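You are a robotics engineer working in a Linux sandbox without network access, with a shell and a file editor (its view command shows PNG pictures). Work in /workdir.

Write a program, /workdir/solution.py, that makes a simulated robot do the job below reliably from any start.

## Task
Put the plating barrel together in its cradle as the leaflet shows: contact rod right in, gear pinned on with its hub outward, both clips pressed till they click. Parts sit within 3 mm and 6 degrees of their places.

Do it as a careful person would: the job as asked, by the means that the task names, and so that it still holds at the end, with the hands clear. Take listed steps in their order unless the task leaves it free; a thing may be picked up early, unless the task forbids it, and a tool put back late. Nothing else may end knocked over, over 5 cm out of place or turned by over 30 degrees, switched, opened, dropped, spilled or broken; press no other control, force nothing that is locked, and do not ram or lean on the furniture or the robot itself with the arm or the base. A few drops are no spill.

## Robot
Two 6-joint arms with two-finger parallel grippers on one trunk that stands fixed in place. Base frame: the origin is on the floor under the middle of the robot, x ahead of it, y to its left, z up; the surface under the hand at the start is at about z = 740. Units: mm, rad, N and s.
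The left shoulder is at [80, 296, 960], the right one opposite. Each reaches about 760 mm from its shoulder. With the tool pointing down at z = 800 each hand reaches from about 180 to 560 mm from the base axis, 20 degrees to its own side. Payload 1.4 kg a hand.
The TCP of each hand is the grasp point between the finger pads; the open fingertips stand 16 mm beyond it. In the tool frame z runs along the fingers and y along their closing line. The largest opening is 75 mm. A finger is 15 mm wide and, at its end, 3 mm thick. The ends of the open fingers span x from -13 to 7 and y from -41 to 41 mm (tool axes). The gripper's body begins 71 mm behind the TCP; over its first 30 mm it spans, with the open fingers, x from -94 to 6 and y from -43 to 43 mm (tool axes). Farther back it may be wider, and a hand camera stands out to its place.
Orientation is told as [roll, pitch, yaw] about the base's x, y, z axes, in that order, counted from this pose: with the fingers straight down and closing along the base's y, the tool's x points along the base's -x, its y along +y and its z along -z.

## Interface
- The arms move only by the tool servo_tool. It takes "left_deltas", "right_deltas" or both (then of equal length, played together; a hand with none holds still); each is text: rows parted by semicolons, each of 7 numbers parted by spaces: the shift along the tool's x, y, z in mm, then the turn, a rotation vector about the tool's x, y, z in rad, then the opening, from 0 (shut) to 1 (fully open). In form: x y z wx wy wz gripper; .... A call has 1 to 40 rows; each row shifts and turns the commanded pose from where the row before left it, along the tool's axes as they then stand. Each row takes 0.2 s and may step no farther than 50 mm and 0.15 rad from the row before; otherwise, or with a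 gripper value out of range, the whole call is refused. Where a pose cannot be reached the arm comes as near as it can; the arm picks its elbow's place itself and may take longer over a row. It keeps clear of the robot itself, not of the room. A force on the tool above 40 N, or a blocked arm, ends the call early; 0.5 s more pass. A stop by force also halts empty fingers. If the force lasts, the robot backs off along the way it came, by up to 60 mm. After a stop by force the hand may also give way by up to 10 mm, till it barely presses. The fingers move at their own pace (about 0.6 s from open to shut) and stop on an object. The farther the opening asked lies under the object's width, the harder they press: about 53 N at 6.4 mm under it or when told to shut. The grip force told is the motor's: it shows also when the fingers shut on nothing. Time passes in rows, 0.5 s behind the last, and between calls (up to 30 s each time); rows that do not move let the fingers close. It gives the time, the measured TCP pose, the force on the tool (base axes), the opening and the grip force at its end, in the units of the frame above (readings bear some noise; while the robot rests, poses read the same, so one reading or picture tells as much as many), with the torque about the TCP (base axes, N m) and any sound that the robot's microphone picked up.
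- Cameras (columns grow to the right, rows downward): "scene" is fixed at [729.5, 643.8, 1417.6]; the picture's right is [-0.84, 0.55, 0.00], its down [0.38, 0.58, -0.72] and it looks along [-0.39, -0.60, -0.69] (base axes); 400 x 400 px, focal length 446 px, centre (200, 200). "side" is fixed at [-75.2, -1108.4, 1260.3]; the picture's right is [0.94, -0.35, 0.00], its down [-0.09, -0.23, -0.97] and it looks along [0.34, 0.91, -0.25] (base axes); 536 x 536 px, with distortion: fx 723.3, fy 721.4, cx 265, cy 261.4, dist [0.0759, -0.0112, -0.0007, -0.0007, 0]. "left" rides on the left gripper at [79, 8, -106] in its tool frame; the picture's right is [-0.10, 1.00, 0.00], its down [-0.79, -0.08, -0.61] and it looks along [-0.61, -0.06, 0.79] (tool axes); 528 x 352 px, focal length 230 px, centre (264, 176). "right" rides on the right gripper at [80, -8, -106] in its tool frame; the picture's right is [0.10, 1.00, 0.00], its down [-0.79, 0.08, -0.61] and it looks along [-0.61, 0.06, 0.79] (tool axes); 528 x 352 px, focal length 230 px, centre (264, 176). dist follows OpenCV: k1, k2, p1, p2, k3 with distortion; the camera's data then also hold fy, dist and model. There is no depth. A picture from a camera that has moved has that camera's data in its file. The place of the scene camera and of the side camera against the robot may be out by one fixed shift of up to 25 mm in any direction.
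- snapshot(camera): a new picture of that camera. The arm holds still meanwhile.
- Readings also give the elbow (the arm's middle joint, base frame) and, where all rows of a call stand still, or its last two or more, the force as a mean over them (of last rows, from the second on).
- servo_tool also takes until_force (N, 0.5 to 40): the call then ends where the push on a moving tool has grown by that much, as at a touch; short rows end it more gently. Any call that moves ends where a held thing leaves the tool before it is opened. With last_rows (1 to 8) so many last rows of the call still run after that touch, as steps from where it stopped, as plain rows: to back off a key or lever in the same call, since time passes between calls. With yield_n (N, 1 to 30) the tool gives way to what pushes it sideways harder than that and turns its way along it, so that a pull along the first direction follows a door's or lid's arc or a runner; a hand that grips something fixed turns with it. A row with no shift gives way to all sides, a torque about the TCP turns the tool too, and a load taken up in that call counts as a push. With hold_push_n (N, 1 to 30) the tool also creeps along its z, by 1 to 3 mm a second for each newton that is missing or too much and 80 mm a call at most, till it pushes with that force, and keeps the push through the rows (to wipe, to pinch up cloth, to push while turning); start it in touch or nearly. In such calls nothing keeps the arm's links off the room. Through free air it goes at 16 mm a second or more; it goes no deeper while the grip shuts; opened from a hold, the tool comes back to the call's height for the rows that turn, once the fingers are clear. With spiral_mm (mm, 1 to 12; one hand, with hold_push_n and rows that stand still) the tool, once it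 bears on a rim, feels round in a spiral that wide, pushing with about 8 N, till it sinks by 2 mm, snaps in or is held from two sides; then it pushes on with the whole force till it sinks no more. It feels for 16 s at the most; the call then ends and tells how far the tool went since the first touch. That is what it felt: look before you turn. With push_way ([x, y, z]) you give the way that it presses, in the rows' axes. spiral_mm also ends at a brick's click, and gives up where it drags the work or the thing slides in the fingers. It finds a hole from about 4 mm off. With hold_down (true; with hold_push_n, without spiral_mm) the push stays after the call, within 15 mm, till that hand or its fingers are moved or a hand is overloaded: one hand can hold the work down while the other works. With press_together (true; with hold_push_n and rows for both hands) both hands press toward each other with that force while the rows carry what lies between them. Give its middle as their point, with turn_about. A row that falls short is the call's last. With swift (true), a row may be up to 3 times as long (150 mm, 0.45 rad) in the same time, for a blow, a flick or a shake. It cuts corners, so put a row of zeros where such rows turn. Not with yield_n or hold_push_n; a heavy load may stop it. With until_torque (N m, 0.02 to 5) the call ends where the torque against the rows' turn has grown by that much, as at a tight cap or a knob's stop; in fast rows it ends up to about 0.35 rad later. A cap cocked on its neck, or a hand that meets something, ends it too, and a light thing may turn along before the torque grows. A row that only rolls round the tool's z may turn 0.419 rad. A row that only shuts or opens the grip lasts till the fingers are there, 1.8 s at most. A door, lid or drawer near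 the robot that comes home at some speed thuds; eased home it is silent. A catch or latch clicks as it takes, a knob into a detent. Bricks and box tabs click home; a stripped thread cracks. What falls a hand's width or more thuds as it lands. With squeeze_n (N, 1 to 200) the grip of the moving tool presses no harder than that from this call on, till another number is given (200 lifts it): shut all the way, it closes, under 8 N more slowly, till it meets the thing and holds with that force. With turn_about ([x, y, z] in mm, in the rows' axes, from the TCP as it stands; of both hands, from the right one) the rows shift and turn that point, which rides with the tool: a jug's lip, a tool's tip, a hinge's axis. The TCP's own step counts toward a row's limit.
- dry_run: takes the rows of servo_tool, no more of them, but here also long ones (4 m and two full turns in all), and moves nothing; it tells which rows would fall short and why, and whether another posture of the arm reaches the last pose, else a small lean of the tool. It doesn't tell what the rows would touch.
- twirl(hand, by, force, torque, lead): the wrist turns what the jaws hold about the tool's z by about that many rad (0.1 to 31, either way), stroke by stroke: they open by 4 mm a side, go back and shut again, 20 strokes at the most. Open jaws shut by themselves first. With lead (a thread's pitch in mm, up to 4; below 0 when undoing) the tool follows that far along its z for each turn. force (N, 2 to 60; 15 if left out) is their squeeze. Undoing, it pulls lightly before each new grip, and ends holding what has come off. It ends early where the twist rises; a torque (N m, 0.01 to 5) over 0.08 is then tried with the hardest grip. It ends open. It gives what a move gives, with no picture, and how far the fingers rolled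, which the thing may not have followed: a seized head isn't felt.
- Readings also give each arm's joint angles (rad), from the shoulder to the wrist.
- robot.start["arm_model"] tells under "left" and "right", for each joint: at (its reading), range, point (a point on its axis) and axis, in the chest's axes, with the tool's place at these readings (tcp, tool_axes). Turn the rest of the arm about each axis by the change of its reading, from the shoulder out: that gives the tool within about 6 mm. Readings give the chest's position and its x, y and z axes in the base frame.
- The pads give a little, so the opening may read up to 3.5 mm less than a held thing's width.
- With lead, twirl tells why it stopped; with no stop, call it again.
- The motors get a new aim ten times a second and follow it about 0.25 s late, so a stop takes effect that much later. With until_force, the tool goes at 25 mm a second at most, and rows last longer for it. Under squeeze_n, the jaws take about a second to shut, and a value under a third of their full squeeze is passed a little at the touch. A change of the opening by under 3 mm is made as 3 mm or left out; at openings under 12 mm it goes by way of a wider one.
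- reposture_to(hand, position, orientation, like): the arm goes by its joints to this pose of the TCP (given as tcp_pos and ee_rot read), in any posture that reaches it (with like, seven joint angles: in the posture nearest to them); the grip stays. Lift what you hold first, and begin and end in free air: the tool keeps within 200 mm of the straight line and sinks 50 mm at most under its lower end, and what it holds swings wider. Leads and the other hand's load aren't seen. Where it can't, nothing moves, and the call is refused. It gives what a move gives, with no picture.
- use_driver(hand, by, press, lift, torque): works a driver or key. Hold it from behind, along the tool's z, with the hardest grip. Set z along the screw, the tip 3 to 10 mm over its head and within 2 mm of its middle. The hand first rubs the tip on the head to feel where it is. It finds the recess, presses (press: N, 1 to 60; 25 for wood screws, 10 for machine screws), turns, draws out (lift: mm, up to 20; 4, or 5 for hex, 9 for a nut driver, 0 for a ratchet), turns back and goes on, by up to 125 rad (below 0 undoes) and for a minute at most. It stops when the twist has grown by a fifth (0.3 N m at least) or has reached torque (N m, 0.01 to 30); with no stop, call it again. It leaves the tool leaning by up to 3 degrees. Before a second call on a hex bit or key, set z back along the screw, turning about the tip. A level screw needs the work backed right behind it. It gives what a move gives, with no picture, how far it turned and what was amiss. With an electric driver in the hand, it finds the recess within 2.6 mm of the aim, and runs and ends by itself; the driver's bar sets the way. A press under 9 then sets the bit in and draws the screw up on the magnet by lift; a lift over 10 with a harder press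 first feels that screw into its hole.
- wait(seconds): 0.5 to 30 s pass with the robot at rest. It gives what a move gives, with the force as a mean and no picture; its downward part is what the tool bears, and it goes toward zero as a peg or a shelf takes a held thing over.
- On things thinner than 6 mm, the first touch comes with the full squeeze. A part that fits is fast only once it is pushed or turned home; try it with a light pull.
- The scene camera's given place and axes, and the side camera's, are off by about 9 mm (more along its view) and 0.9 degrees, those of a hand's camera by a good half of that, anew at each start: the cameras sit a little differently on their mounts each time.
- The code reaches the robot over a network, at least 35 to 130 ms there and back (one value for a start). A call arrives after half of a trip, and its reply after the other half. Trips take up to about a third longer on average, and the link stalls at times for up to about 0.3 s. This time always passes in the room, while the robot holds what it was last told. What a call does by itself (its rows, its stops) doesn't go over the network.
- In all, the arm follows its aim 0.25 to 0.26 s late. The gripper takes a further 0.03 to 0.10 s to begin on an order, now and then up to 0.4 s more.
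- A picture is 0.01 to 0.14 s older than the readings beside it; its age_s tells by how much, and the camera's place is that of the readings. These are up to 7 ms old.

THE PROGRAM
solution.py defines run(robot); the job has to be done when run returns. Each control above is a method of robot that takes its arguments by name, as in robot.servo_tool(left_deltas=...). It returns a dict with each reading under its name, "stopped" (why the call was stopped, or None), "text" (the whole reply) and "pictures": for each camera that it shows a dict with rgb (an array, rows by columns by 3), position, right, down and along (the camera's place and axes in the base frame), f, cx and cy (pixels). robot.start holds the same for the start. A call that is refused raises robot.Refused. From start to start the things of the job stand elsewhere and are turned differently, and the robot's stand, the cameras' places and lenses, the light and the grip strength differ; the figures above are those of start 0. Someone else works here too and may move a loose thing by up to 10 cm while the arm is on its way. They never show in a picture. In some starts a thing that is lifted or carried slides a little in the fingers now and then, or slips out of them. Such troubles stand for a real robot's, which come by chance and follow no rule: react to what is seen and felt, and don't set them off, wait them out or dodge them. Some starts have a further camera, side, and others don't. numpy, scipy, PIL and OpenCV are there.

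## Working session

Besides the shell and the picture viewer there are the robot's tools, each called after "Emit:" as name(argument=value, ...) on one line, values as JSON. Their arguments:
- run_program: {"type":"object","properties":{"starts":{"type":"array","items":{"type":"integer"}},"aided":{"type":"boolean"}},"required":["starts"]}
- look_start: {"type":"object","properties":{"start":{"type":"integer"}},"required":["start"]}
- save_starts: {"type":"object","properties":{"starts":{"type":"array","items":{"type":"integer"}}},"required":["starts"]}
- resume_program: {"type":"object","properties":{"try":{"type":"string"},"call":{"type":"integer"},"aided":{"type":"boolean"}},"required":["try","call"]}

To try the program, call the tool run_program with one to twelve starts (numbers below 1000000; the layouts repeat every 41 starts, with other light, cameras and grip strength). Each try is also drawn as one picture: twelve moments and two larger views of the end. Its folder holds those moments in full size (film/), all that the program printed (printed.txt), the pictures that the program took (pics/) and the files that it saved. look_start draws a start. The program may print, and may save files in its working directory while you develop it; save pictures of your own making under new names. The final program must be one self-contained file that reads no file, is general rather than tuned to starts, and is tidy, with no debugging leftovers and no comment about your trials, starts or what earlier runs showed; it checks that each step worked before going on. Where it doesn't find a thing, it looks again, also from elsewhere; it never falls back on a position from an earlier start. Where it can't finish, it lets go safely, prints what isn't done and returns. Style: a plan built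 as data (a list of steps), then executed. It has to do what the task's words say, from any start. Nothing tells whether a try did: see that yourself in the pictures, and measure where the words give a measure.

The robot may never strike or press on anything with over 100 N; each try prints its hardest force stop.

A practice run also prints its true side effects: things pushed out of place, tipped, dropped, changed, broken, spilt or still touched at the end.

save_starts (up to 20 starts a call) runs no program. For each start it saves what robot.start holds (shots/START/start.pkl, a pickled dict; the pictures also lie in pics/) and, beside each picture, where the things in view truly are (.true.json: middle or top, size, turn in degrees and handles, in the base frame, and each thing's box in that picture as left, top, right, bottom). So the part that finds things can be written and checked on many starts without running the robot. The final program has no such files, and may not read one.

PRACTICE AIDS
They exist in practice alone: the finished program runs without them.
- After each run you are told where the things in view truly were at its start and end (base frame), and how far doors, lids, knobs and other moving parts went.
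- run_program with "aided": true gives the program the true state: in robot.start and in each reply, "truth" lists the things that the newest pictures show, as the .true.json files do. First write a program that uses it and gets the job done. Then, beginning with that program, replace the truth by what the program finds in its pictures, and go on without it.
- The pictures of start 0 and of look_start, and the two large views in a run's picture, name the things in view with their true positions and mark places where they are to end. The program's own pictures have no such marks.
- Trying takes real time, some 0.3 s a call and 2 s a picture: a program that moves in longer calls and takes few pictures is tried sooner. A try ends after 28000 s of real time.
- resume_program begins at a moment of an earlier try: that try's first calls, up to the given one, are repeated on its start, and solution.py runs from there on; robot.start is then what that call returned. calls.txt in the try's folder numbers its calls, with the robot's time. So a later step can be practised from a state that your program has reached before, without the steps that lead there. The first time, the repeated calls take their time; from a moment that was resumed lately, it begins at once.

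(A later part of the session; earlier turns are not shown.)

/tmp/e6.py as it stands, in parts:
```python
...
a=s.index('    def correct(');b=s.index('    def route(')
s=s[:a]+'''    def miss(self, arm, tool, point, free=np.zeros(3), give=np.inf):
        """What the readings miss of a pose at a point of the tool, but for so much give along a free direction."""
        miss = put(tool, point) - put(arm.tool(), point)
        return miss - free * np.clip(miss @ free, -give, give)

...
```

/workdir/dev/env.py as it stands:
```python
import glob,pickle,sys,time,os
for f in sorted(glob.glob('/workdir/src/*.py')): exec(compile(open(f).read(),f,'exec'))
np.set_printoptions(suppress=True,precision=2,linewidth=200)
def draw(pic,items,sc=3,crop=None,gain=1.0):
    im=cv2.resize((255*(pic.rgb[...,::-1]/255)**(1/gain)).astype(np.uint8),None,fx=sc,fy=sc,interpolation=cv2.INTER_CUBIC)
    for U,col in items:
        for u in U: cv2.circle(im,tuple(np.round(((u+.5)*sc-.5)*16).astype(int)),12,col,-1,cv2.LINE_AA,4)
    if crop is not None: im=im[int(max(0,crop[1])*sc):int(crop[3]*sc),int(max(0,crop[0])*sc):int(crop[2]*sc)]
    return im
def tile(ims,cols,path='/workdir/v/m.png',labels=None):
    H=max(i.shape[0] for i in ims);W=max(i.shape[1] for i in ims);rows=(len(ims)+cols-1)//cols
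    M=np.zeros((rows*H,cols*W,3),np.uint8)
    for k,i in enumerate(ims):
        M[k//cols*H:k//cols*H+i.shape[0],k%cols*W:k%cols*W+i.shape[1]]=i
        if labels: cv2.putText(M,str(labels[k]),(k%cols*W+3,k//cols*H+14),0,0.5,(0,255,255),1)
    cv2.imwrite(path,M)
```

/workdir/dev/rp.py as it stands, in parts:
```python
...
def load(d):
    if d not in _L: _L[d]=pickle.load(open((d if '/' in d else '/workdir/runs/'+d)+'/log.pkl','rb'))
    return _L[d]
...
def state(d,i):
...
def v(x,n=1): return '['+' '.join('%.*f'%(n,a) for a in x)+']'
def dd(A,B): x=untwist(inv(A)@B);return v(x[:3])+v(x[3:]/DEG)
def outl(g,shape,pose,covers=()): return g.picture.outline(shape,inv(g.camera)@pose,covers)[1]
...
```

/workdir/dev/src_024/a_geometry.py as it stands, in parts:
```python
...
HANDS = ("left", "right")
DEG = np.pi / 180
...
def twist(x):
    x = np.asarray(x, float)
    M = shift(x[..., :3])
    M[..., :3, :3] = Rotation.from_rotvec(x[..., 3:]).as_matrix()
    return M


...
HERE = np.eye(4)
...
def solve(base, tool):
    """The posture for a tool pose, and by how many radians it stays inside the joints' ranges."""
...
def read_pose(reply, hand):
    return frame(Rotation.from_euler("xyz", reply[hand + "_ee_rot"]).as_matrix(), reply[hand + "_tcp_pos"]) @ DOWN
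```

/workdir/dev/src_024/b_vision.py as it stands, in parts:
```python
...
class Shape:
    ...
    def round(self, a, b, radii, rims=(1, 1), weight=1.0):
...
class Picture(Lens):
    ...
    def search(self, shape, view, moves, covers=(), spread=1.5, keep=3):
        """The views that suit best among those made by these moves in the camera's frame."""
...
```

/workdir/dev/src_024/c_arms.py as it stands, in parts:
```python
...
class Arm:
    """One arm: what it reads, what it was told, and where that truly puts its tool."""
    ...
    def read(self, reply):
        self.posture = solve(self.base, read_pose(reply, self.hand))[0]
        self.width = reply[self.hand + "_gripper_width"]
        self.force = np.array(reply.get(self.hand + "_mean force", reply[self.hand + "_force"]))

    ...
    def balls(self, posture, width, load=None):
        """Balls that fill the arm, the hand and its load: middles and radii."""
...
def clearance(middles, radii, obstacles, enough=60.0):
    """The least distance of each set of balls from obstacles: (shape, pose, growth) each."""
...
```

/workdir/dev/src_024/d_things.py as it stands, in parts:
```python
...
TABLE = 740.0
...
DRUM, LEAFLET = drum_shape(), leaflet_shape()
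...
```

View /workdir/v/m.png

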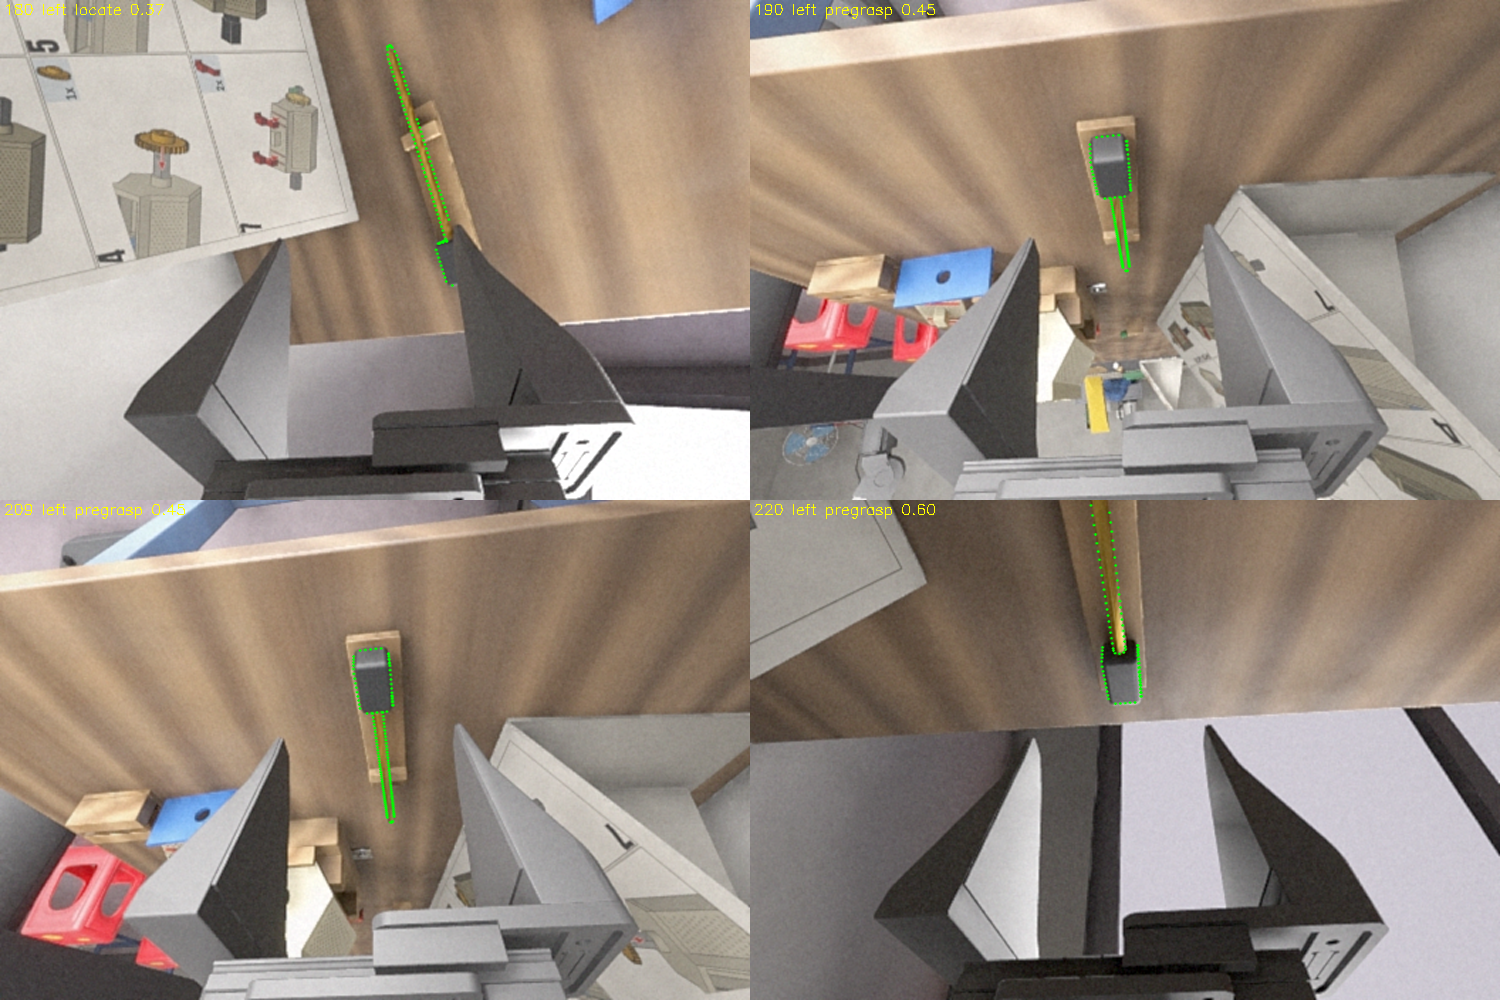

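```bash
cd /workdir; export OMP_NUM_THREADS=1; cat > /tmp/a.py <<'E'
exec(open('/workdir/dev/rp.py').read())
ims=[];lab=[]
for i in (180,190,220,6,14,24):
    A,g=state('024_start73',i)
    if 'leaflet' not in A.fixtures: A.fixtures['leaflet']=LF
    LF=A.fixtures['leaflet'];print(i,g.arm.hand,dd(A.drum,LF[1]),dd(HERE,A.drum),g.arm.errors[6:12]/DEG)
    ims.append(draw(g.picture,[(outl(g,LEAFLET,LF[1]),(0,255,0)),(outl(g,DRUM,A.drum),(255,0,255))],1.4,None,1.3));lab.append(i)
tile(ims,2,labels=lab)
E
python /tmp/a.py
```

```text
180 left [161.0 -20.0 -68.0][0.0 0.0 -5.0] [486.7 76.6 808.0][0.0 0.0 3.3] [ 4.26  0.32 -1.11  6.68 -1.79 -0.91]
190 left [161.0 -20.0 -68.0][0.0 0.0 -5.0] [486.7 76.6 808.0][0.0 0.0 3.3] [ 4.26  0.32 -1.11  6.68 -1.79 -0.91]
220 left [161.0 -20.0 -68.0][0.0 0.0 -5.0] [486.7 76.6 808.0][0.0 0.0 3.3] [ 4.26  0.32 -1.11  6.68 -1.79 -0.91]
6 left [186.6 22.4 -68.0][0.0 0.0 -1.1] [461.8 45.4 808.0][0.0 0.0 -0.6] [ 0.01 -1.42  3.07  4.77 -2.16 -0.57]
14 left [183.6 25.9 -68.0][0.0 0.0 -0.6] [464.5 43.5 808.0][0.0 0.0 -1.1] [-0.01 -0.02 -0.46  6.74 -1.91 -0.8 ]
24 right [161.3 -19.7 -68.0][0.0 0.0 -4.9] [486.5 76.4 808.0][0.0 0.0 3.3] [ 2.74 -0.91 -0.94 -2.38  1.54 -1.19]
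```

View /workdir/v/m.png

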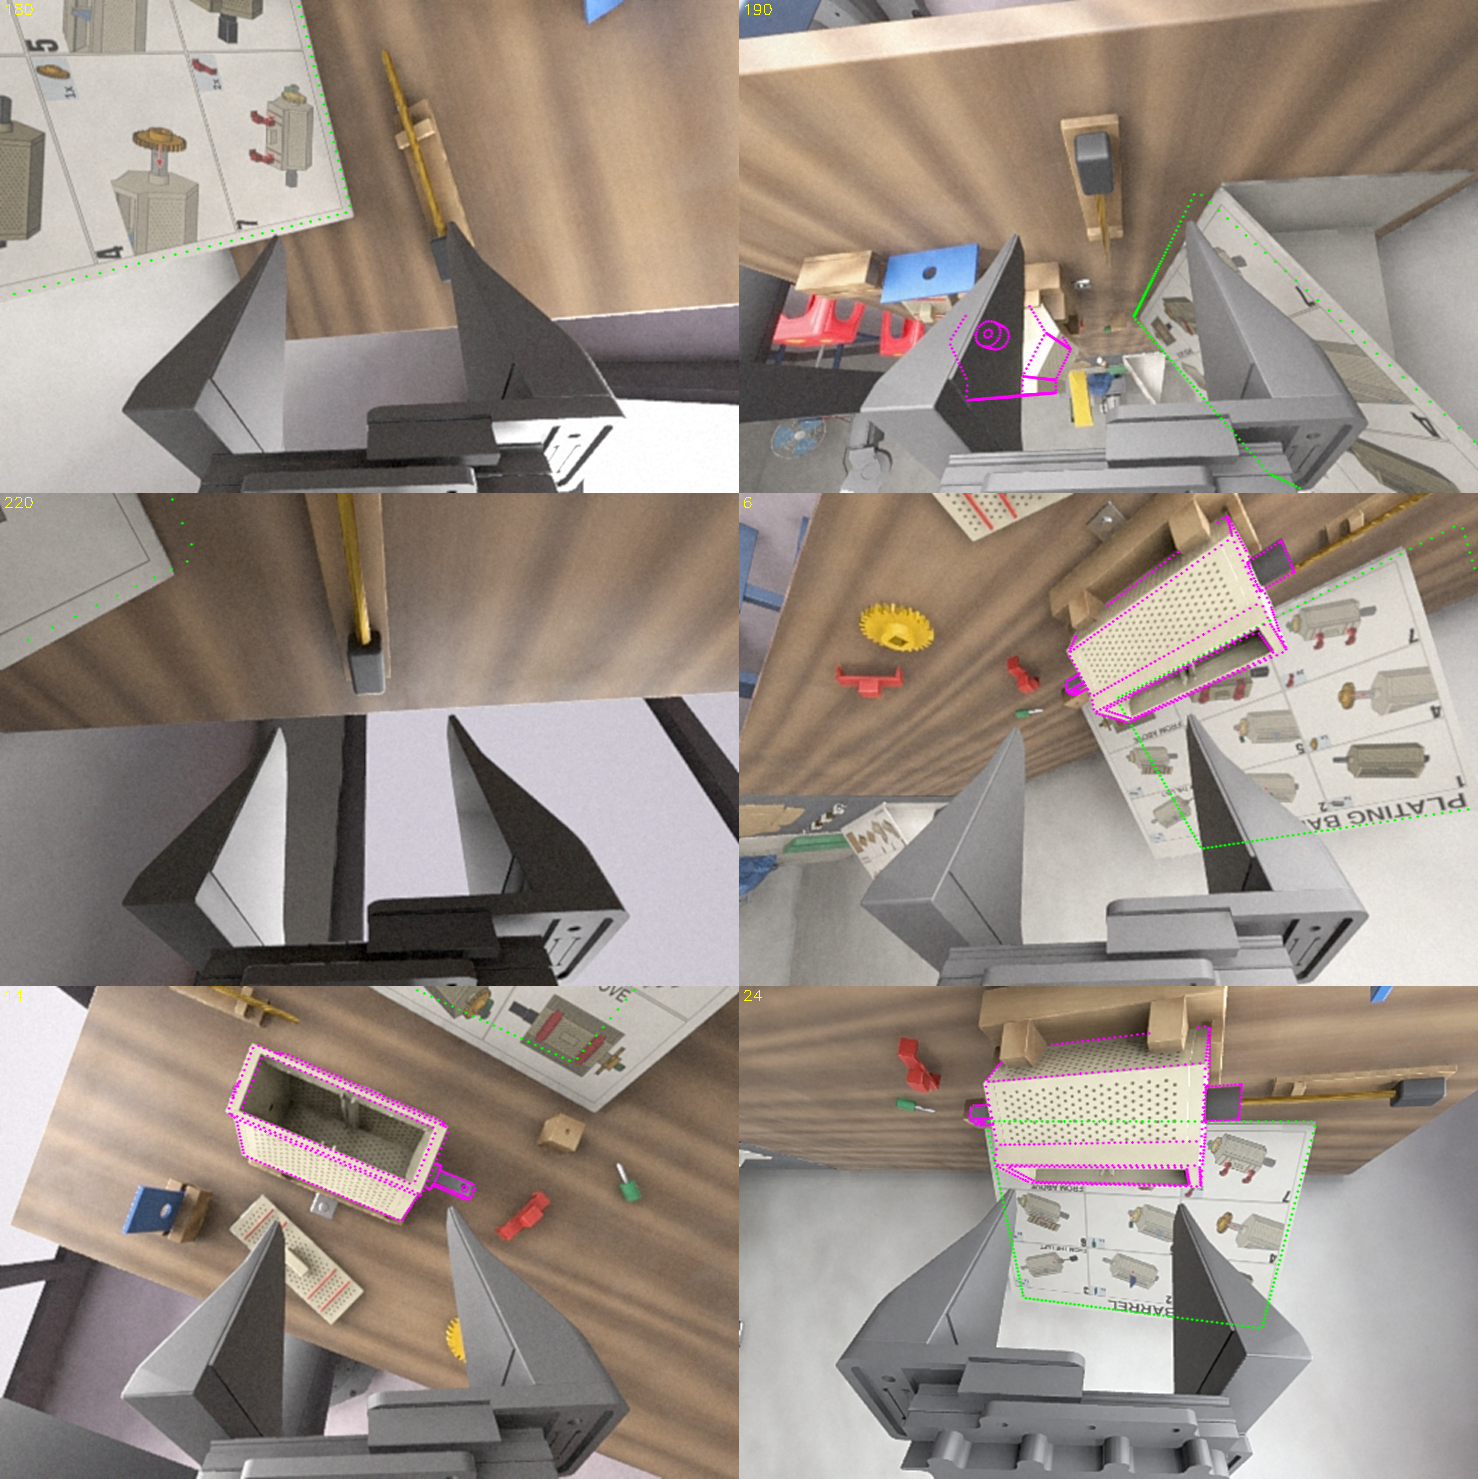

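```bash
cd /workdir; export OMP_NUM_THREADS=1; cat > /tmp/a.py <<'E'
exec(open('/workdir/dev/rp.py').read())
L=load('024_start73')
for i in list(range(189,199))+list(range(208,215))+list(range(220,229))+[251,252,253]:
    n,kw,r=L['log'][i]
    print(i,n,r.get('left_tcp_pos'),r.get('left_ee_rot'),r.get('left_force'),r.get('left_torque'),np.round(r.get('left_joint angles'),2),r.get('left_gripper_width'),(r.get('stopped') or '')[:20],r.get('heard'))
A,g=state('024_start73',190);a=g.arm
for i in (195,196,213,227,252):
    a.read(L['log'][i][2]);m,r=a.balls(a.posture,a.width)
    for name,(sh,p) in A.fixtures.items():
        c=clearance(m[:,None],r[:,None],[(sh,p,0)]);k=c.argmin();print(i,name,'%.0f'%c[k],k,m[k],r[k])
    c=m[:,2]-r-TABLE;k=c.argmin();print('  table',c[k],k,r[k])
E
python /tmp/a.py
```

```text
189 servo_tool [611.7, 306.2, 822.1] [0.178, -0.449, -1.635] [-7.9, -1.1, -0.9] [0.11, -0.17, 0.04] [-0.08  1.18  0.    0.62  1.21  1.11 -1.64] 74.8  NoneTraceback (most recent call last):
  File "/tmp/a.py", line 5, in <module>
    print(i,n,r.get('left_tcp_pos'),r.get('left_ee_rot'),r.get('left_force'),r.get('left_torque'),np.round(r.get('left_joint angles'),2),r.get('left_gripper_width'),(r.get('stopped') or '')[:20],r.get('heard'))
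                                                                                                  ~~~~~~~~^^^^^^^^^^^^^^^^^^^^^^^^^^^^^^
    return _wrapfunc(a, 'round', decimals=decimals, out=out)
    return _wrapit(obj, method, *args, **kwds)
    result = getattr(arr, method)(*args, **kwds)
TypeError: unsupported operand type(s) for *: 'NoneType' and 'float'
```

```bash
cd /workdir; export OMP_NUM_THREADS=1; sed -i "s/np.round(r.get('left_joint angles'),2)/r.get('left_joint angles')/" /tmp/a.py; python /tmp/a.py
```

```text
189 servo_tool [611.7, 306.2, 822.1] [0.178, -0.449, -1.635] [-7.9, -1.1, -0.9] [0.11, -0.17, 0.04] [-0.075, 1.18, 0.0, 0.623, 1.208, 1.107, -1.639] 74.8  None
190 snapshot None None None None None None  None
191 servo_tool [618.4, 305.0, 798.1] [0.182, -0.454, -1.641] [-9.6, -0.9, -0.5] [0.07, -0.24, 0.03] [-0.073, 1.248, 0.0, 0.588, 1.176, 1.101, -1.641] 29.2  None
192 servo_tool [615.5, 300.7, 796.4] [0.169, -0.455, -1.643] [-8.4, -2.2, -0.5] [0.04, -0.25, 0.02] [-0.066, 1.246, 0.0, 0.595, 1.18, 1.101, -1.642] 29.2  None
193 servo_tool [614.6, 299.6, 793.9] [0.166, -0.461, -1.642] [-5.9, -0.2, -0.8] [0.04, -0.31, 0.0] [-0.066, 1.248, 0.0, 0.6, 1.176, 1.096, -1.641] 29.2  None
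194 servo_tool [613.7, 299.9, 789.9] [0.157, -0.463, -1.637] [-2.8, -1.2, 0.9] [0.09, -0.29, 0.02] [-0.068, 1.258, 0.0, 0.597, 1.178, 1.094, -1.642] 29.2  None
195 servo_tool [605.9, 298.2, 781.7] [0.122, -0.473, -1.625] [-6.1, -0.6, -0.7] [0.08, -0.12, 0.03] [-0.066, 1.262, 0.0, 0.62, 1.185, 1.089, -1.642] 29.2  None
196 servo_tool [612.0, 297.2, 774.7] [0.143, -0.485, -1.635] [4.8, 0.8, -1.1] [-0.03, 0.01, -0.04] [-0.07, 1.292, 0.0, 0.592, 1.168, 1.073, -1.646] 29.2 stopped in row 2 (le None
197 wait [614.7, 297.6, 777.3] [0.157, -0.484, -1.642] [6.2, 1.4, -1.3] [-0.08, 0.03, 0.0] [-0.07, 1.285, 0.0, 0.597, 1.157, 1.073, -1.646] 29.2  None
198 servo_tool [610.6, 297.6, 779.3] [0.143, -0.482, -1.635] [6.9, 0.9, -2.2] [0.02, 0.03, -0.01] [-0.068, 1.271, 0.0, 0.613, 1.166, 1.079, -1.646] 29.2 stopped in row 4 (le None
208 servo_tool [601.6, 289.5, 823.6] [0.141, -0.157, -1.609] [7.8, -0.1, 0.3] [0.04, 0.07, -0.02] [0.054, 1.103, 0.0, 0.757, 1.134, 1.419, -1.534] 75.0  None
209 snapshot None None None None None None  None
210 servo_tool [609.1, 289.3, 804.9] [0.148, -0.157, -1.609] [-8.0, 1.2, -0.2] [0.02, 0.06, -0.04] [0.052, 1.157, 0.0, 0.728, 1.103, 1.419, -1.532] 29.0  None
211 servo_tool [606.0, 289.3, 795.3] [0.138, -0.164, -1.597] [8.5, -0.5, -0.5] [0.09, 0.01, -0.04] [0.051, 1.159, 0.0, 0.759, 1.079, 1.412, -1.522] 29.0  None
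212 servo_tool [610.9, 288.4, 804.1] [0.157, -0.164, -1.599] [-8.3, 0.8, -0.2] [0.02, -0.05, -0.01] [0.052, 1.155, 0.0, 0.737, 1.087, 1.412, -1.52] 29.0  None
213 servo_tool [607.4, 288.4, 796.4] [0.139, -0.164, -1.595] [-7.8, 1.2, 0.3] [0.04, 0.01, -0.04] [0.052, 1.166, 0.0, 0.744, 1.086, 1.412, -1.518] 29.0  None
214 wait [607.7, 288.3, 796.4] [0.141, -0.164, -1.595] [-7.4, 1.1, -0.2] [0.01, 0.05, -0.03] [0.052, 1.166, 0.0, 0.744, 1.086, 1.412, -1.518] 29.0  None
220 snapshot None None None None None None  None
221 servo_tool [620.0, 288.9, 804.2] [-0.175, -0.33, 1.626] [-7.1, 0.3, 0.4] [-0.07, -0.06, -0.03] [0.045, 1.23, 0.0, 0.588, 1.173, 1.913, 1.616] 29.0  None
222 servo_tool [605.4, 289.8, 793.6] [-0.129, -0.334, 1.611] [7.8, -1.2, 0.1] [-0.06, 0.05, -0.05] [0.045, 1.194, 0.0, 0.695, 1.145, 1.913, 1.616] 29.0  None
223 servo_tool [613.5, 290.2, 798.2] [-0.154, -0.333, 1.625] [2.9, -1.1, 0.2] [-0.07, 0.03, 0.0] [0.044, 1.218, 0.0, 0.63, 1.164, 1.915, 1.621] 29.0  None
224 servo_tool [611.2, 291.6, 791.2] [-0.143, -0.333, 1.625] [5.4, -1.1, 0.3] [-0.03, 0.06, -0.01] [0.042, 1.222, 0.0, 0.651, 1.15, 1.915, 1.621] 29.0  None
225 servo_tool [608.7, 290.9, 782.7] [-0.136, -0.335, 1.622] [9.2, -0.9, -0.4] [-0.04, 0.09, -0.01] [0.044, 1.22, 0.0, 0.686, 1.124, 1.915, 1.621] 29.0  None
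226 servo_tool [616.0, 291.2, 784.9] [-0.164, -0.332, 1.632] [-8.0, -0.1, 0.1] [-0.03, -0.03, -0.02] [0.042, 1.229, 0.0, 0.665, 1.11, 1.915, 1.621] 29.0  None
227 servo_tool [610.9, 290.2, 781.8] [-0.148, -0.333, 1.623] [-6.9, 0.3, 1.5] [-0.06, 0.0, -0.04] [0.044, 1.215, 0.0, 0.705, 1.1, 1.915, 1.621] 29.0  None
228 wait [612.2, 290.2, 782.2] [-0.154, -0.333, 1.625] [-2.9, -0.8, 1.3] [-0.02, -0.02, -0.02] [0.044, 1.218, 0.0, 0.696, 1.1, 1.915, 1.621] 29.0  None
251 servo_tool [592.0, 284.9, 858.8] [0.18, -0.487, 0.681] [-8.0, 0.7, -0.9] [-0.05, -0.02, -0.03] [0.119, 1.119, 0.0, 0.609, 1.194, 2.042, 0.791] 75.0  None
252 servo_tool [618.9, 300.7, 838.7] [-0.113, -0.592, 1.36] [-8.8, 1.1, -3.0] [0.05, -0.01, 0.03] [0.094, 1.18, 0.0, 0.583, 1.168, 2.138, 1.358] 75.0 stopped in row 9 (le None
253 wait [619.7, 300.4, 842.0] [-0.11, -0.593, 1.339] [7.0, -1.2, -0.1] [0.02, 0.03, 0.02] [0.094, 1.176, 0.0, 0.578, 1.168, 2.135, 1.335] 75.0  None
195 robot 60 0 [186.67 319.56 986.35] 55.0
195 drum 60 0 [186.67 319.56 986.35] 55.0
195 jig 60 0 [186.67 319.56 986.35] 55.0
195 leaflet 59 49 [597.46 323.69 759.99] 0.0
195 baffle holder 60 0 [186.67 319.56 986.35] 55.0
195 contact rod holder 10 47 [597.06 329.74 756.5 ] 0.0
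  table 16.503710655034183 47 0.0
196 robot 60 0 [187.47 319.89 983.5 ] 55.0
196 drum 60 0 [187.47 319.89 983.5 ] 55.0
196 jig 60 0 [187.47 319.89 983.5 ] 55.0
196 leaflet 52 51 [604.18 316.91 756.56] 0.0
196 baffle holder 60 0 [187.47 319.89 983.5 ] 55.0
196 contact rod holder 3 126 [571.96 326.87 748.99] 0.0
  table 8.954680608603553 127 0.0
213 robot 60 0 [184.31 304.68 996.25] 55.0
213 drum 60 0 [184.31 304.68 996.25] 55.0
213 jig 60 0 [184.31 304.68 996.25] 55.0
213 leaflet 60 0 [184.31 304.68 996.25] 55.0
213 baffle holder 60 0 [184.31 304.68 996.25] 55.0
213 contact rod holder 22 47 [597.59 329.2  768.65] 0.0
  table 28.16637207992835 127 0.0
227 robot 60 0 [186.22 305.74 991.28] 55.0
227 drum 44 42 [582.34 207.65 856.28] 20.0
227 jig 60 0 [186.22 305.74 991.28] 55.0
227 leaflet 55 133 [600.81 323.55 759.55] 0.0
227 baffle holder 60 0 [186.22 305.74 991.28] 55.0
227 contact rod holder 7 126 [597.46 325.16 753.8 ] 0.0
  table 13.498960065407346 47 0.0
252 robot 60 0 [184.67 299.64 995.42] 55.0
252 drum 35 42 [556.68 209.11 881.82] 20.0
252 jig 60 0 [184.67 299.64 995.42] 55.0
252 leaflet 59 127 [629.48 333.15 807.04] 0.0
252 baffle holder 60 0 [184.67 299.64 995.42] 55.0
252 contact rod holder 60 0 [184.67 299.64 995.42] 55.0
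  table 67.0405453911253 127 0.0
```

```bash
cd /workdir; export OMP_NUM_THREADS=1; cat > /tmp/a.py <<'E'
exec(open('/workdir/dev/rp.py').read())
L=load('024_start73');a=Arm('left',L['start']);told=read_pose(L['start'],'left')
for i,(n,kw,r) in enumerate(L['log'][:254]):
    if 'left_deltas' in kw:
        rows=np.array([[float(x) for x in row.split()] for row in kw['left_deltas'].split(';')]);T=[]
        for row in rows: told=told@twist(row[:6]);T.append(told)
        p=read_pose(r,'left');q=solve(a.base,p)[0];qt=solve(a.base,told)[0]
        if i>186 and i<199 or 206<i<215 or 218<i<229 or i>249 or 39<i<47: print(i,len(rows),'t %.1f'%r['t'],'told',v(told[:3,3]),'got-told',v(p[:3,3]-told[:3,3]),'qt',v(qt,3),'dq',v((q-qt)*1000,0),'F',r['left_force'],'bend %.2f'%(q[2]+1.33),(r['stopped'] or '')[:18])
        if r['stopped'] or 'out of reach' in r['text']: told=p
print(L['log'][196][2]['text']);print(L['log'][212][2]['text'])
E
python /tmp/a.py
```

```text
40 5 t 124.7 told [371.4 168.0 855.1] got-told [-1.1 -1.1 1.1] qt [-0.457 0.097 0.721 -1.322 0.222 0.426] dq [0 -4 -1 7 -9 3] F [1.1, -0.2, 2.4] bend 2.05 
41 2 t 125.6 told [372.2 168.9 854.3] got-told [-1.1 -0.9 1.3] qt [-0.455 0.100 0.722 -1.326 0.225 0.424] dq [1 -4 -3 10 -9 5] F [-1.2, 0.7, 1.0] bend 2.05 
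42 2 t 126.6 told [372.2 169.0 847.3] got-told [-0.8 -1.0 0.9] qt [-0.455 0.117 0.737 -1.357 0.225 0.423] dq [2 -1 -5 11 -11 4] F [-0.1, -0.3, 2.3] bend 2.06 
43 2 t 127.5 told [372.2 169.2 841.3] got-told [-1.6 -0.9 0.3] qt [-0.456 0.131 0.750 -1.387 0.228 0.422] dq [2 -1 -4 13 -12 7] F [-0.7, 0.0, 1.7] bend 2.08 
44 2 t 128.5 told [372.8 169.2 837.3] got-told [-0.3 -0.8 0.4] qt [-0.457 0.143 0.758 -1.408 0.230 0.421] dq [5 2 -8 13 -14 8] F [-1.2, 0.1, 2.6] bend 2.08 
45 2 t 129.4 told [372.0 169.1 834.2] got-told [-1.0 -1.0 -0.1] qt [-0.459 0.148 0.767 -1.423 0.233 0.420] dq [2 4 -9 16 -10 7] F [0.1, 0.9, 2.4] bend 2.09 
46 2 t 130.6 told [372.0 169.1 834.2] got-told [-0.8 -1.2 -0.1] qt [-0.459 0.148 0.767 -1.423 0.233 0.420] dq [-1 3 -6 10 -6 8] F [2.4, -1.3, 5.1] bend 2.09 
187 7 t 502.8 told [614.3 219.6 881.8] got-told [-0.6 -2.1 -5.2] qt [-0.274 1.010 -0.782 -0.569 0.202 -1.147] dq [-2 28 -39 30 -7 -7] F [8.4, -2.0, 0.0] bend 0.51 
189 10 t 512.0 told [601.7 304.4 820.2] got-told [10.0 1.8 1.9] qt [0.078 1.173 -0.928 -0.333 -0.479 -1.650] dq [-3 4 -14 -33 15 11] F [-7.9, -1.1, -0.9] bend 0.39 
191 5 t 513.8 told [608.3 303.6 797.2] got-told [10.1 1.4 0.9] qt [0.075 1.260 -1.008 -0.334 -0.478 -1.650] dq [-1 -15 30 -65 8 9] F [-9.6, -0.9, -0.5] bend 0.35 
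192 2 t 514.8 told [603.6 298.8 795.4] got-told [11.9 1.9 1.0] qt [0.068 1.249 -0.980 -0.336 -0.482 -1.648] dq [-2 -5 9 -57 13 7] F [-8.4, -2.2, -0.5] bend 0.36 
193 2 t 515.9 told [600.7 296.9 794.5] got-told [13.9 2.7 -0.6] qt [0.067 1.249 -0.976 -0.327 -0.487 -1.649] dq [-1 -5 16 -73 13 8] F [-5.9, -0.2, -0.8] bend 0.37 
194 2 t 516.8 told [600.7 297.0 787.5] got-told [13.0 2.9 2.4] qt [0.067 1.252 -0.955 -0.352 -0.487 -1.649] dq [0 5 -17 -42 12 9] F [-2.8, -1.2, 0.9] bend 0.36 
195 2 t 517.9 told [599.4 295.9 781.5] got-told [6.5 2.3 0.2] qt [0.066 1.261 -0.949 -0.359 -0.490 -1.652] dq [1 2 -4 -26 8 8] F [-6.1, -0.6, -0.7] bend 0.38 
196 2 t 519.0 told [603.0 296.5 777.5] got-told [9.0 0.7 -2.8] qt [0.066 1.290 -0.992 -0.349 -0.490 -1.655] dq [2 -0 16 -56 -7 10] F [4.8, 0.8, -1.1] bend 0.35 stopped in row 2 (
198 5 t 521.6 told [611.4 297.9 798.8] got-told [-0.8 -0.3 -19.5] qt [0.067 1.282 -1.059 -0.312 -0.488 -1.648] dq [1 -12 103 -94 -6 2] F [6.9, 0.9, -2.2] bend 0.37 stopped in row 4 (
208 14 t 552.0 told [598.7 287.3 820.5] got-told [2.9 2.2 3.1] qt [-0.054 1.111 -0.819 -0.424 -0.162 -1.520] dq [2 -8 7 -11 9 -14] F [7.8, -0.1, 0.3] bend 0.52 
210 5 t 553.9 told [605.1 288.5 797.6] got-told [4.0 0.8 7.3] qt [-0.051 1.168 -0.838 -0.465 -0.163 -1.519] dq [-1 -10 -6 -1 10 -14] F [-8.0, 1.2, -0.2] bend 0.49 
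211 2 t 554.9 told [602.4 287.7 793.0] got-told [3.6 1.6 2.3] qt [-0.052 1.164 -0.813 -0.480 -0.167 -1.512] dq [1 -5 3 -13 8 -11] F [8.5, -0.5, -0.5] bend 0.52 
212 2 t 555.8 told [601.8 287.2 794.9] got-told [9.1 1.2 9.2] qt [-0.052 1.165 -0.822 -0.468 -0.168 -1.510] dq [-0 -9 -14 -14 10 -11] F [-8.3, 0.8, -0.2] bend 0.49 
213 2 t 556.8 told [601.8 287.2 787.9] got-told [5.6 1.2 8.5] qt [-0.052 1.171 -0.807 -0.490 -0.168 -1.510] dq [-0 -3 -24 8 10 -9] F [-7.8, 1.2, 0.3] bend 0.50 
219 3 t 578.3 told [604.7 289.0 819.6] got-told [6.0 -4.0 7.3] qt [-0.048 1.169 -0.928 -0.351 0.346 1.621] dq [-5 -17 9 -26 -6 -8] F [-8.3, 2.2, -0.9] bend 0.41 
221 5 t 580.1 told [610.3 291.0 797.0] got-told [9.7 -2.1 7.2] qt [-0.044 1.218 -0.935 -0.397 0.347 1.622] dq [-1 13 -49 1 -5 -6] F [-7.1, 0.3, 0.4] bend 0.35 
222 2 t 581.1 told [603.4 292.0 792.7] got-told [2.0 -2.2 0.9] qt [-0.043 1.188 -0.860 -0.428 0.348 1.625] dq [-2 7 -18 4 -7 -9] F [7.8, -1.2, 0.1] bend 0.45 
223 2 t 582.1 told [606.7 293.1 794.8] got-told [6.8 -2.9 3.4] qt [-0.042 1.208 -0.907 -0.405 0.350 1.626] dq [-2 8 -28 -5 -7 -5] F [2.9, -1.1, 0.2] bend 0.40 
224 2 t 583.1 told [606.8 293.1 787.8] got-told [4.4 -1.5 3.4] qt [-0.042 1.212 -0.889 -0.428 0.350 1.626] dq [0 9 -31 8 -8 -4] F [5.4, -1.1, 0.3] bend 0.41 
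225 2 t 584.1 told [606.2 292.8 781.8] got-told [2.5 -1.9 0.9] qt [-0.043 1.215 -0.870 -0.447 0.352 1.626] dq [-1 5 -14 0 -8 -3] F [9.2, -0.9, -0.4] bend 0.45 
226 2 t 585.0 told [607.3 293.1 777.8] got-told [8.7 -1.9 7.1] qt [-0.043 1.225 -0.875 -0.455 0.353 1.625] dq [0 1 -27 -7 -10 -3] F [-8.0, -0.1, 0.1] bend 0.43 
227 2 t 586.2 told [603.4 292.8 774.8] got-told [7.5 -2.6 7.0] qt [-0.044 1.214 -0.841 -0.468 0.355 1.626] dq [-0 2 -29 -1 -12 -5] F [-6.9, 0.3, 1.5] bend 0.46 
251 40 t 669.2 told [585.4 288.0 853.2] got-told [6.6 -3.1 5.6] qt [-0.115 1.128 -0.958 -0.352 0.481 0.811] dq [-3 -7 -7 -21 -9 -20] F [-8.0, 0.7, -0.9] bend 0.36 
252 18 t 671.5 told [601.3 279.9 819.2] got-told [17.6 20.8 19.5] qt [-0.130 1.198 -0.960 -0.303 0.554 1.700] dq [36 -22 -20 -104 13 -343] F [-8.8, 1.1, -3.0] bend 0.35 stopped in row 9 (
t: 519.0
left_tcp_pos: [612.0, 297.2, 774.7]
left_ee_rot: [0.143, -0.485, -1.635]
left_force: [4.8, 0.8, -1.1]
left_torque: [-0.03, 0.01, -0.04]
left_gripper_width: 29.2
left_gripper_force: 0.1
left_joint angles: [-0.07, 1.292, 0.0, 0.592, 1.168, 1.073, -1.646]
left_elbow: [333.0, 318.9, 1033.0]
right_tcp_pos: [376.3, -452.9, 1285.0]
right_ee_rot: [-0.005, -1.403, -0.445]
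right_force: [0.5, -1.1, 2.0]
right_torque: [0.0, 0.02, 0.0]
right_gripper_width: 75.0
right_gripper_force: 0.0
right_joint angles: [-0.45, -0.358, 0.0, 1.477, 0.62, 1.571, 0.0]
right_elbow: [-5.0, -267.9, 1206.9]
left joints allow a turn about the tool's z of: [0.349, -0.175]
chest position: [0.1, 0.0, 959.9]
chest axes: [[1.0, 0.0, 0.0], [0.0, 1.0, 0.0], [0.0, 0.0, 1.0]]
stops so far: 1, the hardest at 40 N
stopped in row 2 (left hand): the force on the tool passed its limit at 40 N (the readings are from after the stop); the commanded pose is now the measured one
t: 555.8
left_tcp_pos: [610.9, 288.4, 804.1]
left_ee_rot: [0.157, -0.164, -1.599]
left_force: [-8.3, 0.8, -0.2]
left_torque: [0.02, -0.05, -0.01]
left_gripper_width: 29.0
left_gripper_force: 0.1
left_joint angles: [0.052, 1.155, 0.0, 0.737, 1.087, 1.412, -1.52]
left_elbow: [320.9, 286.0, 1067.0]
right_tcp_pos: [376.5, -452.2, 1284.1]
right_ee_rot: [-0.005, -1.403, -0.443]
right_force: [-0.5, 0.1, 0.8]
right_torque: [0.0, 0.02, 0.06]
right_gripper_width: 75.0
right_gripper_force: 0.1
right_joint angles: [-0.449, -0.36, 0.0, 1.48, 0.618, 1.571, -0.002]
right_elbow: [-6.1, -267.9, 1207.1]
left joints allow a turn about the tool's z of: [0.524, -0.349]
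chest position: [0.1, 0.0, 959.9]
chest axes: [[1.0, 0.0, 0.0], [0.0, 1.0, 0.0], [0.0, 0.0, 1.0]]
stops so far: 2, the hardest at 40 N
```

```bash
cd /workdir; export OMP_NUM_THREADS=1; cat > /tmp/a.py <<'E'
exec(open('/workdir/dev/env.py').read())
import gc
out=[];stops=[]
for d in sorted(glob.glob('/workdir/runs/0*/log.pkl')):
    if int(d.split('/')[-2][:3])<14: continue
    try: L=pickle.load(open(d,'rb'))
    except Exception as e: continue
    name=d.split('/')[-2]
    if not L['log'] or 'left_ee_rot' not in L['start']: continue
    arms={h:Arm(h,L['start']) for h in HANDS};told={h:read_pose(L['start'],h) for h in HANDS}
    for i,(n,kw,r) in enumerate(L['log']):
        for h in HANDS:
            if h+'_deltas' in kw:
                a=arms[h];rows=np.array([[float(x) for x in row.split()] for row in kw[h+'_deltas'].split(';')]);T=[]
                for M in twist(rows[:,:6]): told[h]=told[h]@M;T.append(told[h])
                p=read_pose(r,h);q=solve(a.base,p)[0];Q=solve(a.base,np.array(T))[0]
                if r['stopped']:
                    import re
                    m=re.search(r'row (\d+)',r['stopped']);k=int(m.group(1))-1 if m else -1
                    stops.append((name,i,h,len(rows),k,'bend there %.2f min %.2f'%(Q[k,2]+1.33,Q[:,2].min()+1.33),'swing %.2f'%Q[k,4],p[:3,3].round(),r['stopped'][28:90]))
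                else: out.append((name,h,Q[-1,2]+1.33,np.linalg.norm(p[:3,3]-told[h][:3,3]),abs(q-Q[-1])[3],np.linalg.norm(r[h+'_force']),len(rows),p[2,3]))
                if r['stopped'] or 'out of reach' in r['text']: told[h]=p
    del L;gc.collect()
pickle.dump(out,open('/tmp/bend.pkl','wb'))
for s in stops: print(*s)
b=np.array([o[2:] for o in out])
for lo,hi in zip((0,.3,.35,.4,.45,.5,.55,.6,.7,.8,1,1.5),(.3,.35,.4,.45,.5,.55,.6,.7,.8,1,1.5,3)):
    m=(b[:,0]>=lo)&(b[:,0]<hi)&(b[:,1]<40)
    if m.any(): print(lo,hi,m.sum(),len({o[0] for o,x in zip(out,m) if x}),'pos',np.percentile(b[m,1],[50,90]),'wrist',np.percentile(b[m,2],[50,90])*1000,'F',np.percentile(b[m,3],[50,90]))
E
python /tmp/a.py
```

```text
015_start22 660 left 2 1 bend there 2.13 min 2.13 swing 0.03 [320. 277. 846.] : the force on the tool passed its limit at 43 N (the readings
015_start22 664 left 5 4 bend there 2.12 min 2.08 swing 0.03 [321. 275. 846.] : the force on the tool passed its limit at 51 N (the readings
015_start22 669 left 2 1 bend there 2.12 min 2.12 swing 0.03 [316. 276. 846.] : the force on the tool passed its limit at 56 N (the readings
015_start22 673 left 5 4 bend there 2.12 min 2.08 swing 0.03 [319. 276. 846.] : the force on the tool passed its limit at 52 N (the readings
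015_start22 678 left 2 1 bend there 2.11 min 2.11 swing 0.03 [316. 276. 846.] : the force on the tool passed its limit at 47 N (the readings
015_start22 682 left 5 4 bend there 2.12 min 2.08 swing 0.03 [318. 276. 846.] : the force on the tool passed its limit at 53 N (the readings
015_start22 687 left 2 1 bend there 2.11 min 2.11 swing 0.03 [316. 276. 846.] : the force on the tool passed its limit at 55 N (the readings
015_start5 515 right 2 1 bend there 1.03 min 1.03 swing 0.37 [390. 102. 892.] ): the force on the tool passed its limit at 40 N (the reading
020_start20 796 right 3 2 bend there 1.82 min 1.82 swing -0.66 [ 559. -104.  830.] ): the force on the tool passed its limit at 41 N (the reading
020_start20 799 right 3 2 bend there 1.84 min 1.84 swing -0.65 [ 561. -104.  830.] ): the force on the tool passed its limit at 44 N (the reading
020_start20 802 right 3 2 bend there 1.83 min 1.83 swing -0.65 [ 562. -105.  831.] ): the force on the tool passed its limit at 46 N (the reading
020_start20 807 right 3 2 bend there 1.83 min 1.83 swing -0.65 [ 562. -105.  831.] ): the force on the tool passed its limit at 55 N (the reading
020_start20 810 right 5 4 bend there 1.84 min 1.84 swing -0.65 [ 562. -104.  834.] ): the force on the tool passed its limit at 41 N (the reading
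020_start20 813 right 3 2 bend there 1.84 min 1.84 swing -0.65 [ 564. -104.  833.] ): the force on the tool passed its limit at 41 N (the reading
020_start20 818 right 3 2 bend there 1.83 min 1.83 swing -0.65 [ 564. -105.  833.] ): the force on the tool passed its limit at 49 N (the reading
020_start20 824 right 3 2 bend there 1.83 min 1.83 swing -0.65 [ 564. -106.  833.] ): the force on the tool passed its limit at 48 N (the reading
020_start20 830 right 3 2 bend there 1.84 min 1.84 swing -0.64 [ 564. -106.  834.] ): the force on the tool passed its limit at 42 N (the reading
020_start22 369 left 40 7 bend there 1.70 min 1.36 swing -0.37 [330.  70. 894.] : the held thing left the tool; the commanded pose is now the 
020_start25 215 right 22 18 bend there 1.55 min 0.38 swing 0.85 [ 420. -167.  807.] d): the held thing left the tool; the commanded pose is now th
023_start58 361 left 7 6 bend there 1.70 min 1.70 swing -0.43 [353.   7. 814.] : the held thing left the tool; the commanded pose is now the 
023_start58 378 left 14 5 bend there 1.10 min 0.48 swing 0.24 [392. -11. 921.] : the held thing left the tool; the commanded pose is now the 
024_start62 700 left 7 6 bend there 1.69 min 1.69 swing -0.35 [440. 255. 806.] : the held thing left the tool; the commanded pose is now the 
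024_start64 782 right 23 21 bend there 2.08 min 1.77 swing -0.33 [372. -80. 815.] d): the force on the tool passed its limit at 50 N (the readin
024_start71 726 left 7 5 bend there 2.14 min 2.14 swing 0.18 [266. 143. 811.] : the held thing left the tool; the commanded pose is now the 
024_start73 196 left 2 1 bend there 0.34 min 0.33 swing -0.49 [612. 297. 775.] : the force on the tool passed its limit at 40 N (the readings
024_start73 198 left 5 3 bend there 0.27 min 0.27 swing -0.49 [611. 298. 779.] : the force on the tool passed its limit at 40 N (the readings
024_start73 252 left 18 8 bend there 0.29 min 0.28 swing 0.60 [619. 301. 839.] : the force on the tool passed its limit at 40 N (the readings
0 0.3 16 2 pos [3.08 5.01] wrist [12.99 52.88] F [5.09 7.1 ]
0.3 0.35 15 6 pos [2.52 9.05] wrist [ 9.3  44.73] F [4.73 8.93]
0.35 0.4 51 11 pos [3.7  6.92] wrist [12.11 25.94] F [5.41 8.65]
0.4 0.45 154 34 pos [3.39 6.06] wrist [11.57 24.78] F [5.31 9.02]
0.45 0.5 208 39 pos [3.45 6.65] wrist [11.29 28.81] F [6.7  9.02]
0.5 0.55 155 39 pos [3.67 5.69] wrist [10.61 24.  ] F [7.02 9.02]
0.55 0.6 250 42 pos [3.33 6.66] wrist [11.7  28.65] F [6.24 8.99]
0.6 0.7 1074 52 pos [3.92 9.91] wrist [11.51 30.83] F [5.69 8.62]
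0.7 0.8 2245 53 pos [ 4.5  12.52] wrist [13.48 36.7 ] F [5.79 9.87]
0.8 1 5208 53 pos [ 4.08 10.37] wrist [11.91 31.49] F [4.93 9.08]
1 1.5 8786 53 pos [3.9  9.38] wrist [11.   28.57] F [3.33 7.61]
1.5 3 5486 53 pos [3.03 5.86] wrist [10.36 22.33] F [2.65 4.64]
```

```bash
cd /workdir; for r in 023_start58 024_start62 024_start71 020_start22; do echo == $r; grep -B6 -A3 "TROUBLE.*\(left the tool\|door slipped\)" runs/$r/trace.txt | grep -v "truth\|  up" | cut -c1-170 | head -24; done
```

```text
== 023_start58
349  701s STEP 4 door onto the collar
352  714s locate door 0.48 [-142 12 -55] [-2.9 -6.6 -0. ]
352  714s choose left direct merit 1.3 width 12 lean 30 spot cpu 143
354  719s  pregrasp q 0.48 [1.8 0.9 0.6][-0.5 -0.1 0.4] [-1.1 -5.7  0.5]
360  728s  lower 0.5 miss [0.5 -0.1 -0.5] F [-0 1 2]
361  729s  grip 0 -> 11.3
362  732s TROUBLE Trouble('the left arm stopped short (stopped in row 7 (left hand): the held thing left the tool; the commanded pose is now the measured one)')
367  744s locate door 0.39 [-140 12 -55] [-2.  -7.1  0.2]
367  744s choose left direct merit 1.1 width 32 lean 24 spot cpu 149
369  754s  pregrasp q 0.43 [-0.9 -2.0 -0.2][0.1 -0.5 0.6] [-0.7 -5.3 -0. ]
376  764s  lower 1.5 miss [0.6 0.0 -1.5] F [-0 -0 2]
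377  766s  grip 0 -> 31.2
379  771s TROUBLE Trouble('the left arm stopped short (stopped in row 6 (left hand): the held thing left the tool; the commanded pose is now the measured one)')
384  783s locate door 0.44 [-130 -3 -55] [-0.5 -5.3 -0.2]
384  783s choose left direct merit 0.8 width 12 lean 30 spot cpu 158
386  796s  pregrasp q 0.51 [0.3 0.3 0.4][0.4 -0.5 -0.1] [-0.8 -5.5  0.2]
== 024_start62
671 1512s choose left direct merit 1.8 width 12 lean 6 spot cpu 443
673 1522s  pregrasp q 0.53 [1.8 0.1 0.1][-0.1 0.3 -0.1] [-0.8  1.4 -0.2]
680 1530s  lower -0.5 miss [0.5 0.3 0.5] F [-0 2 2]
681 1531s  grip 0 -> 11.1
683 1547s DROP door at [52 105 255] up [0.3 -0.5 0.8] thud
685 1550s TROUBLE Trouble('the door slipped out of the fingers')
690 1562s locate door 0.54 [43 155 -55] [ 2.6  0.9 -0.2]
690 1562s choose left direct merit 1.5 width 12 lean 23 spot cpu 460
692 1572s  pregrasp q 0.53 [-0.9 -0.3 0.1][-0.4 0.1 0.1] [ 1.9  0.2 -0.1]
699 1580s  lower 0.1 miss [0.1 -0.2 -0.1] F [-2 0 2]
700 1581s  grip 0 -> 11.1
701 1584s TROUBLE Trouble('the door slipped out of the fingers')
706 1597s locate door 0.50 [49 156 -55] [ 2.9 -0.1 -0.2]
== 024_start71
696 2226s choose left direct merit 1.9 width 12 lean 11 spot cpu 621
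698 2236s  pregrasp q 0.52 [1.2 -0.3 0.2][0.5 -0.2 -0.4] [-3.2 -3.3  0.4]
705 2244s  lower 0.7 miss [-0.3 -0.1 -0.7] F [-0 0 2]
706 2245s  grip 0 -> 11.1
708 2249s DROP door at [-63 -7 103] up [-0.0 0.0 1.0] None
710 2252s TROUBLE Trouble('the door slipped out of the fingers')
715 2266s locate door 0.45 [-130 5 -55] [-2.5 -4.4 -0.1]
715 2266s choose left direct merit 1.9 width 12 lean 12 spot cpu 636
718 2288s  pregrasp q 0.42 [0.7 -1.4 0.4][0.4 0.5 0.3] [-2.6 -2.8  0.3]
725 2296s  lower 0.4 miss [0.8 0.5 -0.4] F [-0 0 2]
726 2297s  grip 0 -> 11.1
727 2299s TROUBLE Trouble('the door slipped out of the fingers')
732 2311s locate door 0.45 [-125 1 -55] [-2.2 -4.3 -0.3]
== 020_start22
355  685s STEP 4 door onto the collar
358  699s locate door 0.58 [-116 1 -55] [-1.4 -1.5 -0.1]
358  699s choose left direct merit 2.1 width 12 lean 12 spot cpu 72
360  704s  pregrasp q 0.53 [-0.3 -1.9 0.0][0.4 -0.1 0.3] [-0.4  0.2 -0.1]
367  712s  lower 1.0 miss [0.7 -0.3 -1.0] F [0 -1 2]
368  713s  grip 0 -> 11.2
370  721s TROUBLE Trouble('the left arm stopped short (stopped in row 8 (left hand): the held thing left the tool; the commanded pose is now the measured one)')
377  752s locate door 0.50 [-116 -15 -55] [-0.9 -0.1 -0.2]
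377  752s choose left direct merit 1.8 width 12 lean 12 spot cpu 82
379  758s  pregrasp q 0.50 [-0.4 0.1 0.1][0.6 -0.0 0.1] [-0.5 -0.3 -0.1]
```

```bash
cd /workdir; grep -h "slid\|slipped" runs/0{14,15,16,17,18,19,20,21,22,23,25}_*/printed.txt | sort | uniq -c; grep -c "" /dev/null; for d in runs/0{18,20,23,24}_*; do awk -v d=$d '/STEP/{s=$4} /watch|held/{ if (match($0,/tip \[[^]]*\]/)) { t=substr($0,RSTART+5,RLENGTH-6); split(t,a," "); n=sqrt(a[1]^2+a[2]^2+a[3]^2); if(n>4.5) printf "%s step %s %s %.1f\n", d,s,$3,n } }' $d/trace.txt; done | head -60
```

```text
      1 door onto the collar: the door has slid in the fingers
0
runs/018_start25 step 0 watch 4.7
runs/020_start20 step 1 watch 6.9
runs/020_start20 step 1 watch 7.7
runs/020_start20 step 5 held 9.7
runs/020_start20 step 5 watch 7.4
runs/020_start25 step 1 watch 4.6
runs/020_start28 step 2 watch 4.7
runs/023_start45 step 3 held 12.9
runs/023_start45 step 3 watch 7.5
runs/023_start57 step 1 watch 5.1
runs/023_start58 step 0 watch 8.5
runs/024_start62 step 1 watch 6.8
runs/024_start68 step 1 watch 9.6
runs/024_start68 step 3 held 7.1
runs/024_start68 step 3 watch 6.7
runs/024_start68 step 4 watch 8.8
runs/024_start71 step 1 watch 8.5
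runs/024_start71 step 1 watch 6.9
runs/024_start72 step 3 watch 4.8grep: runs/019_*/printed.txt: No such file or directory
```

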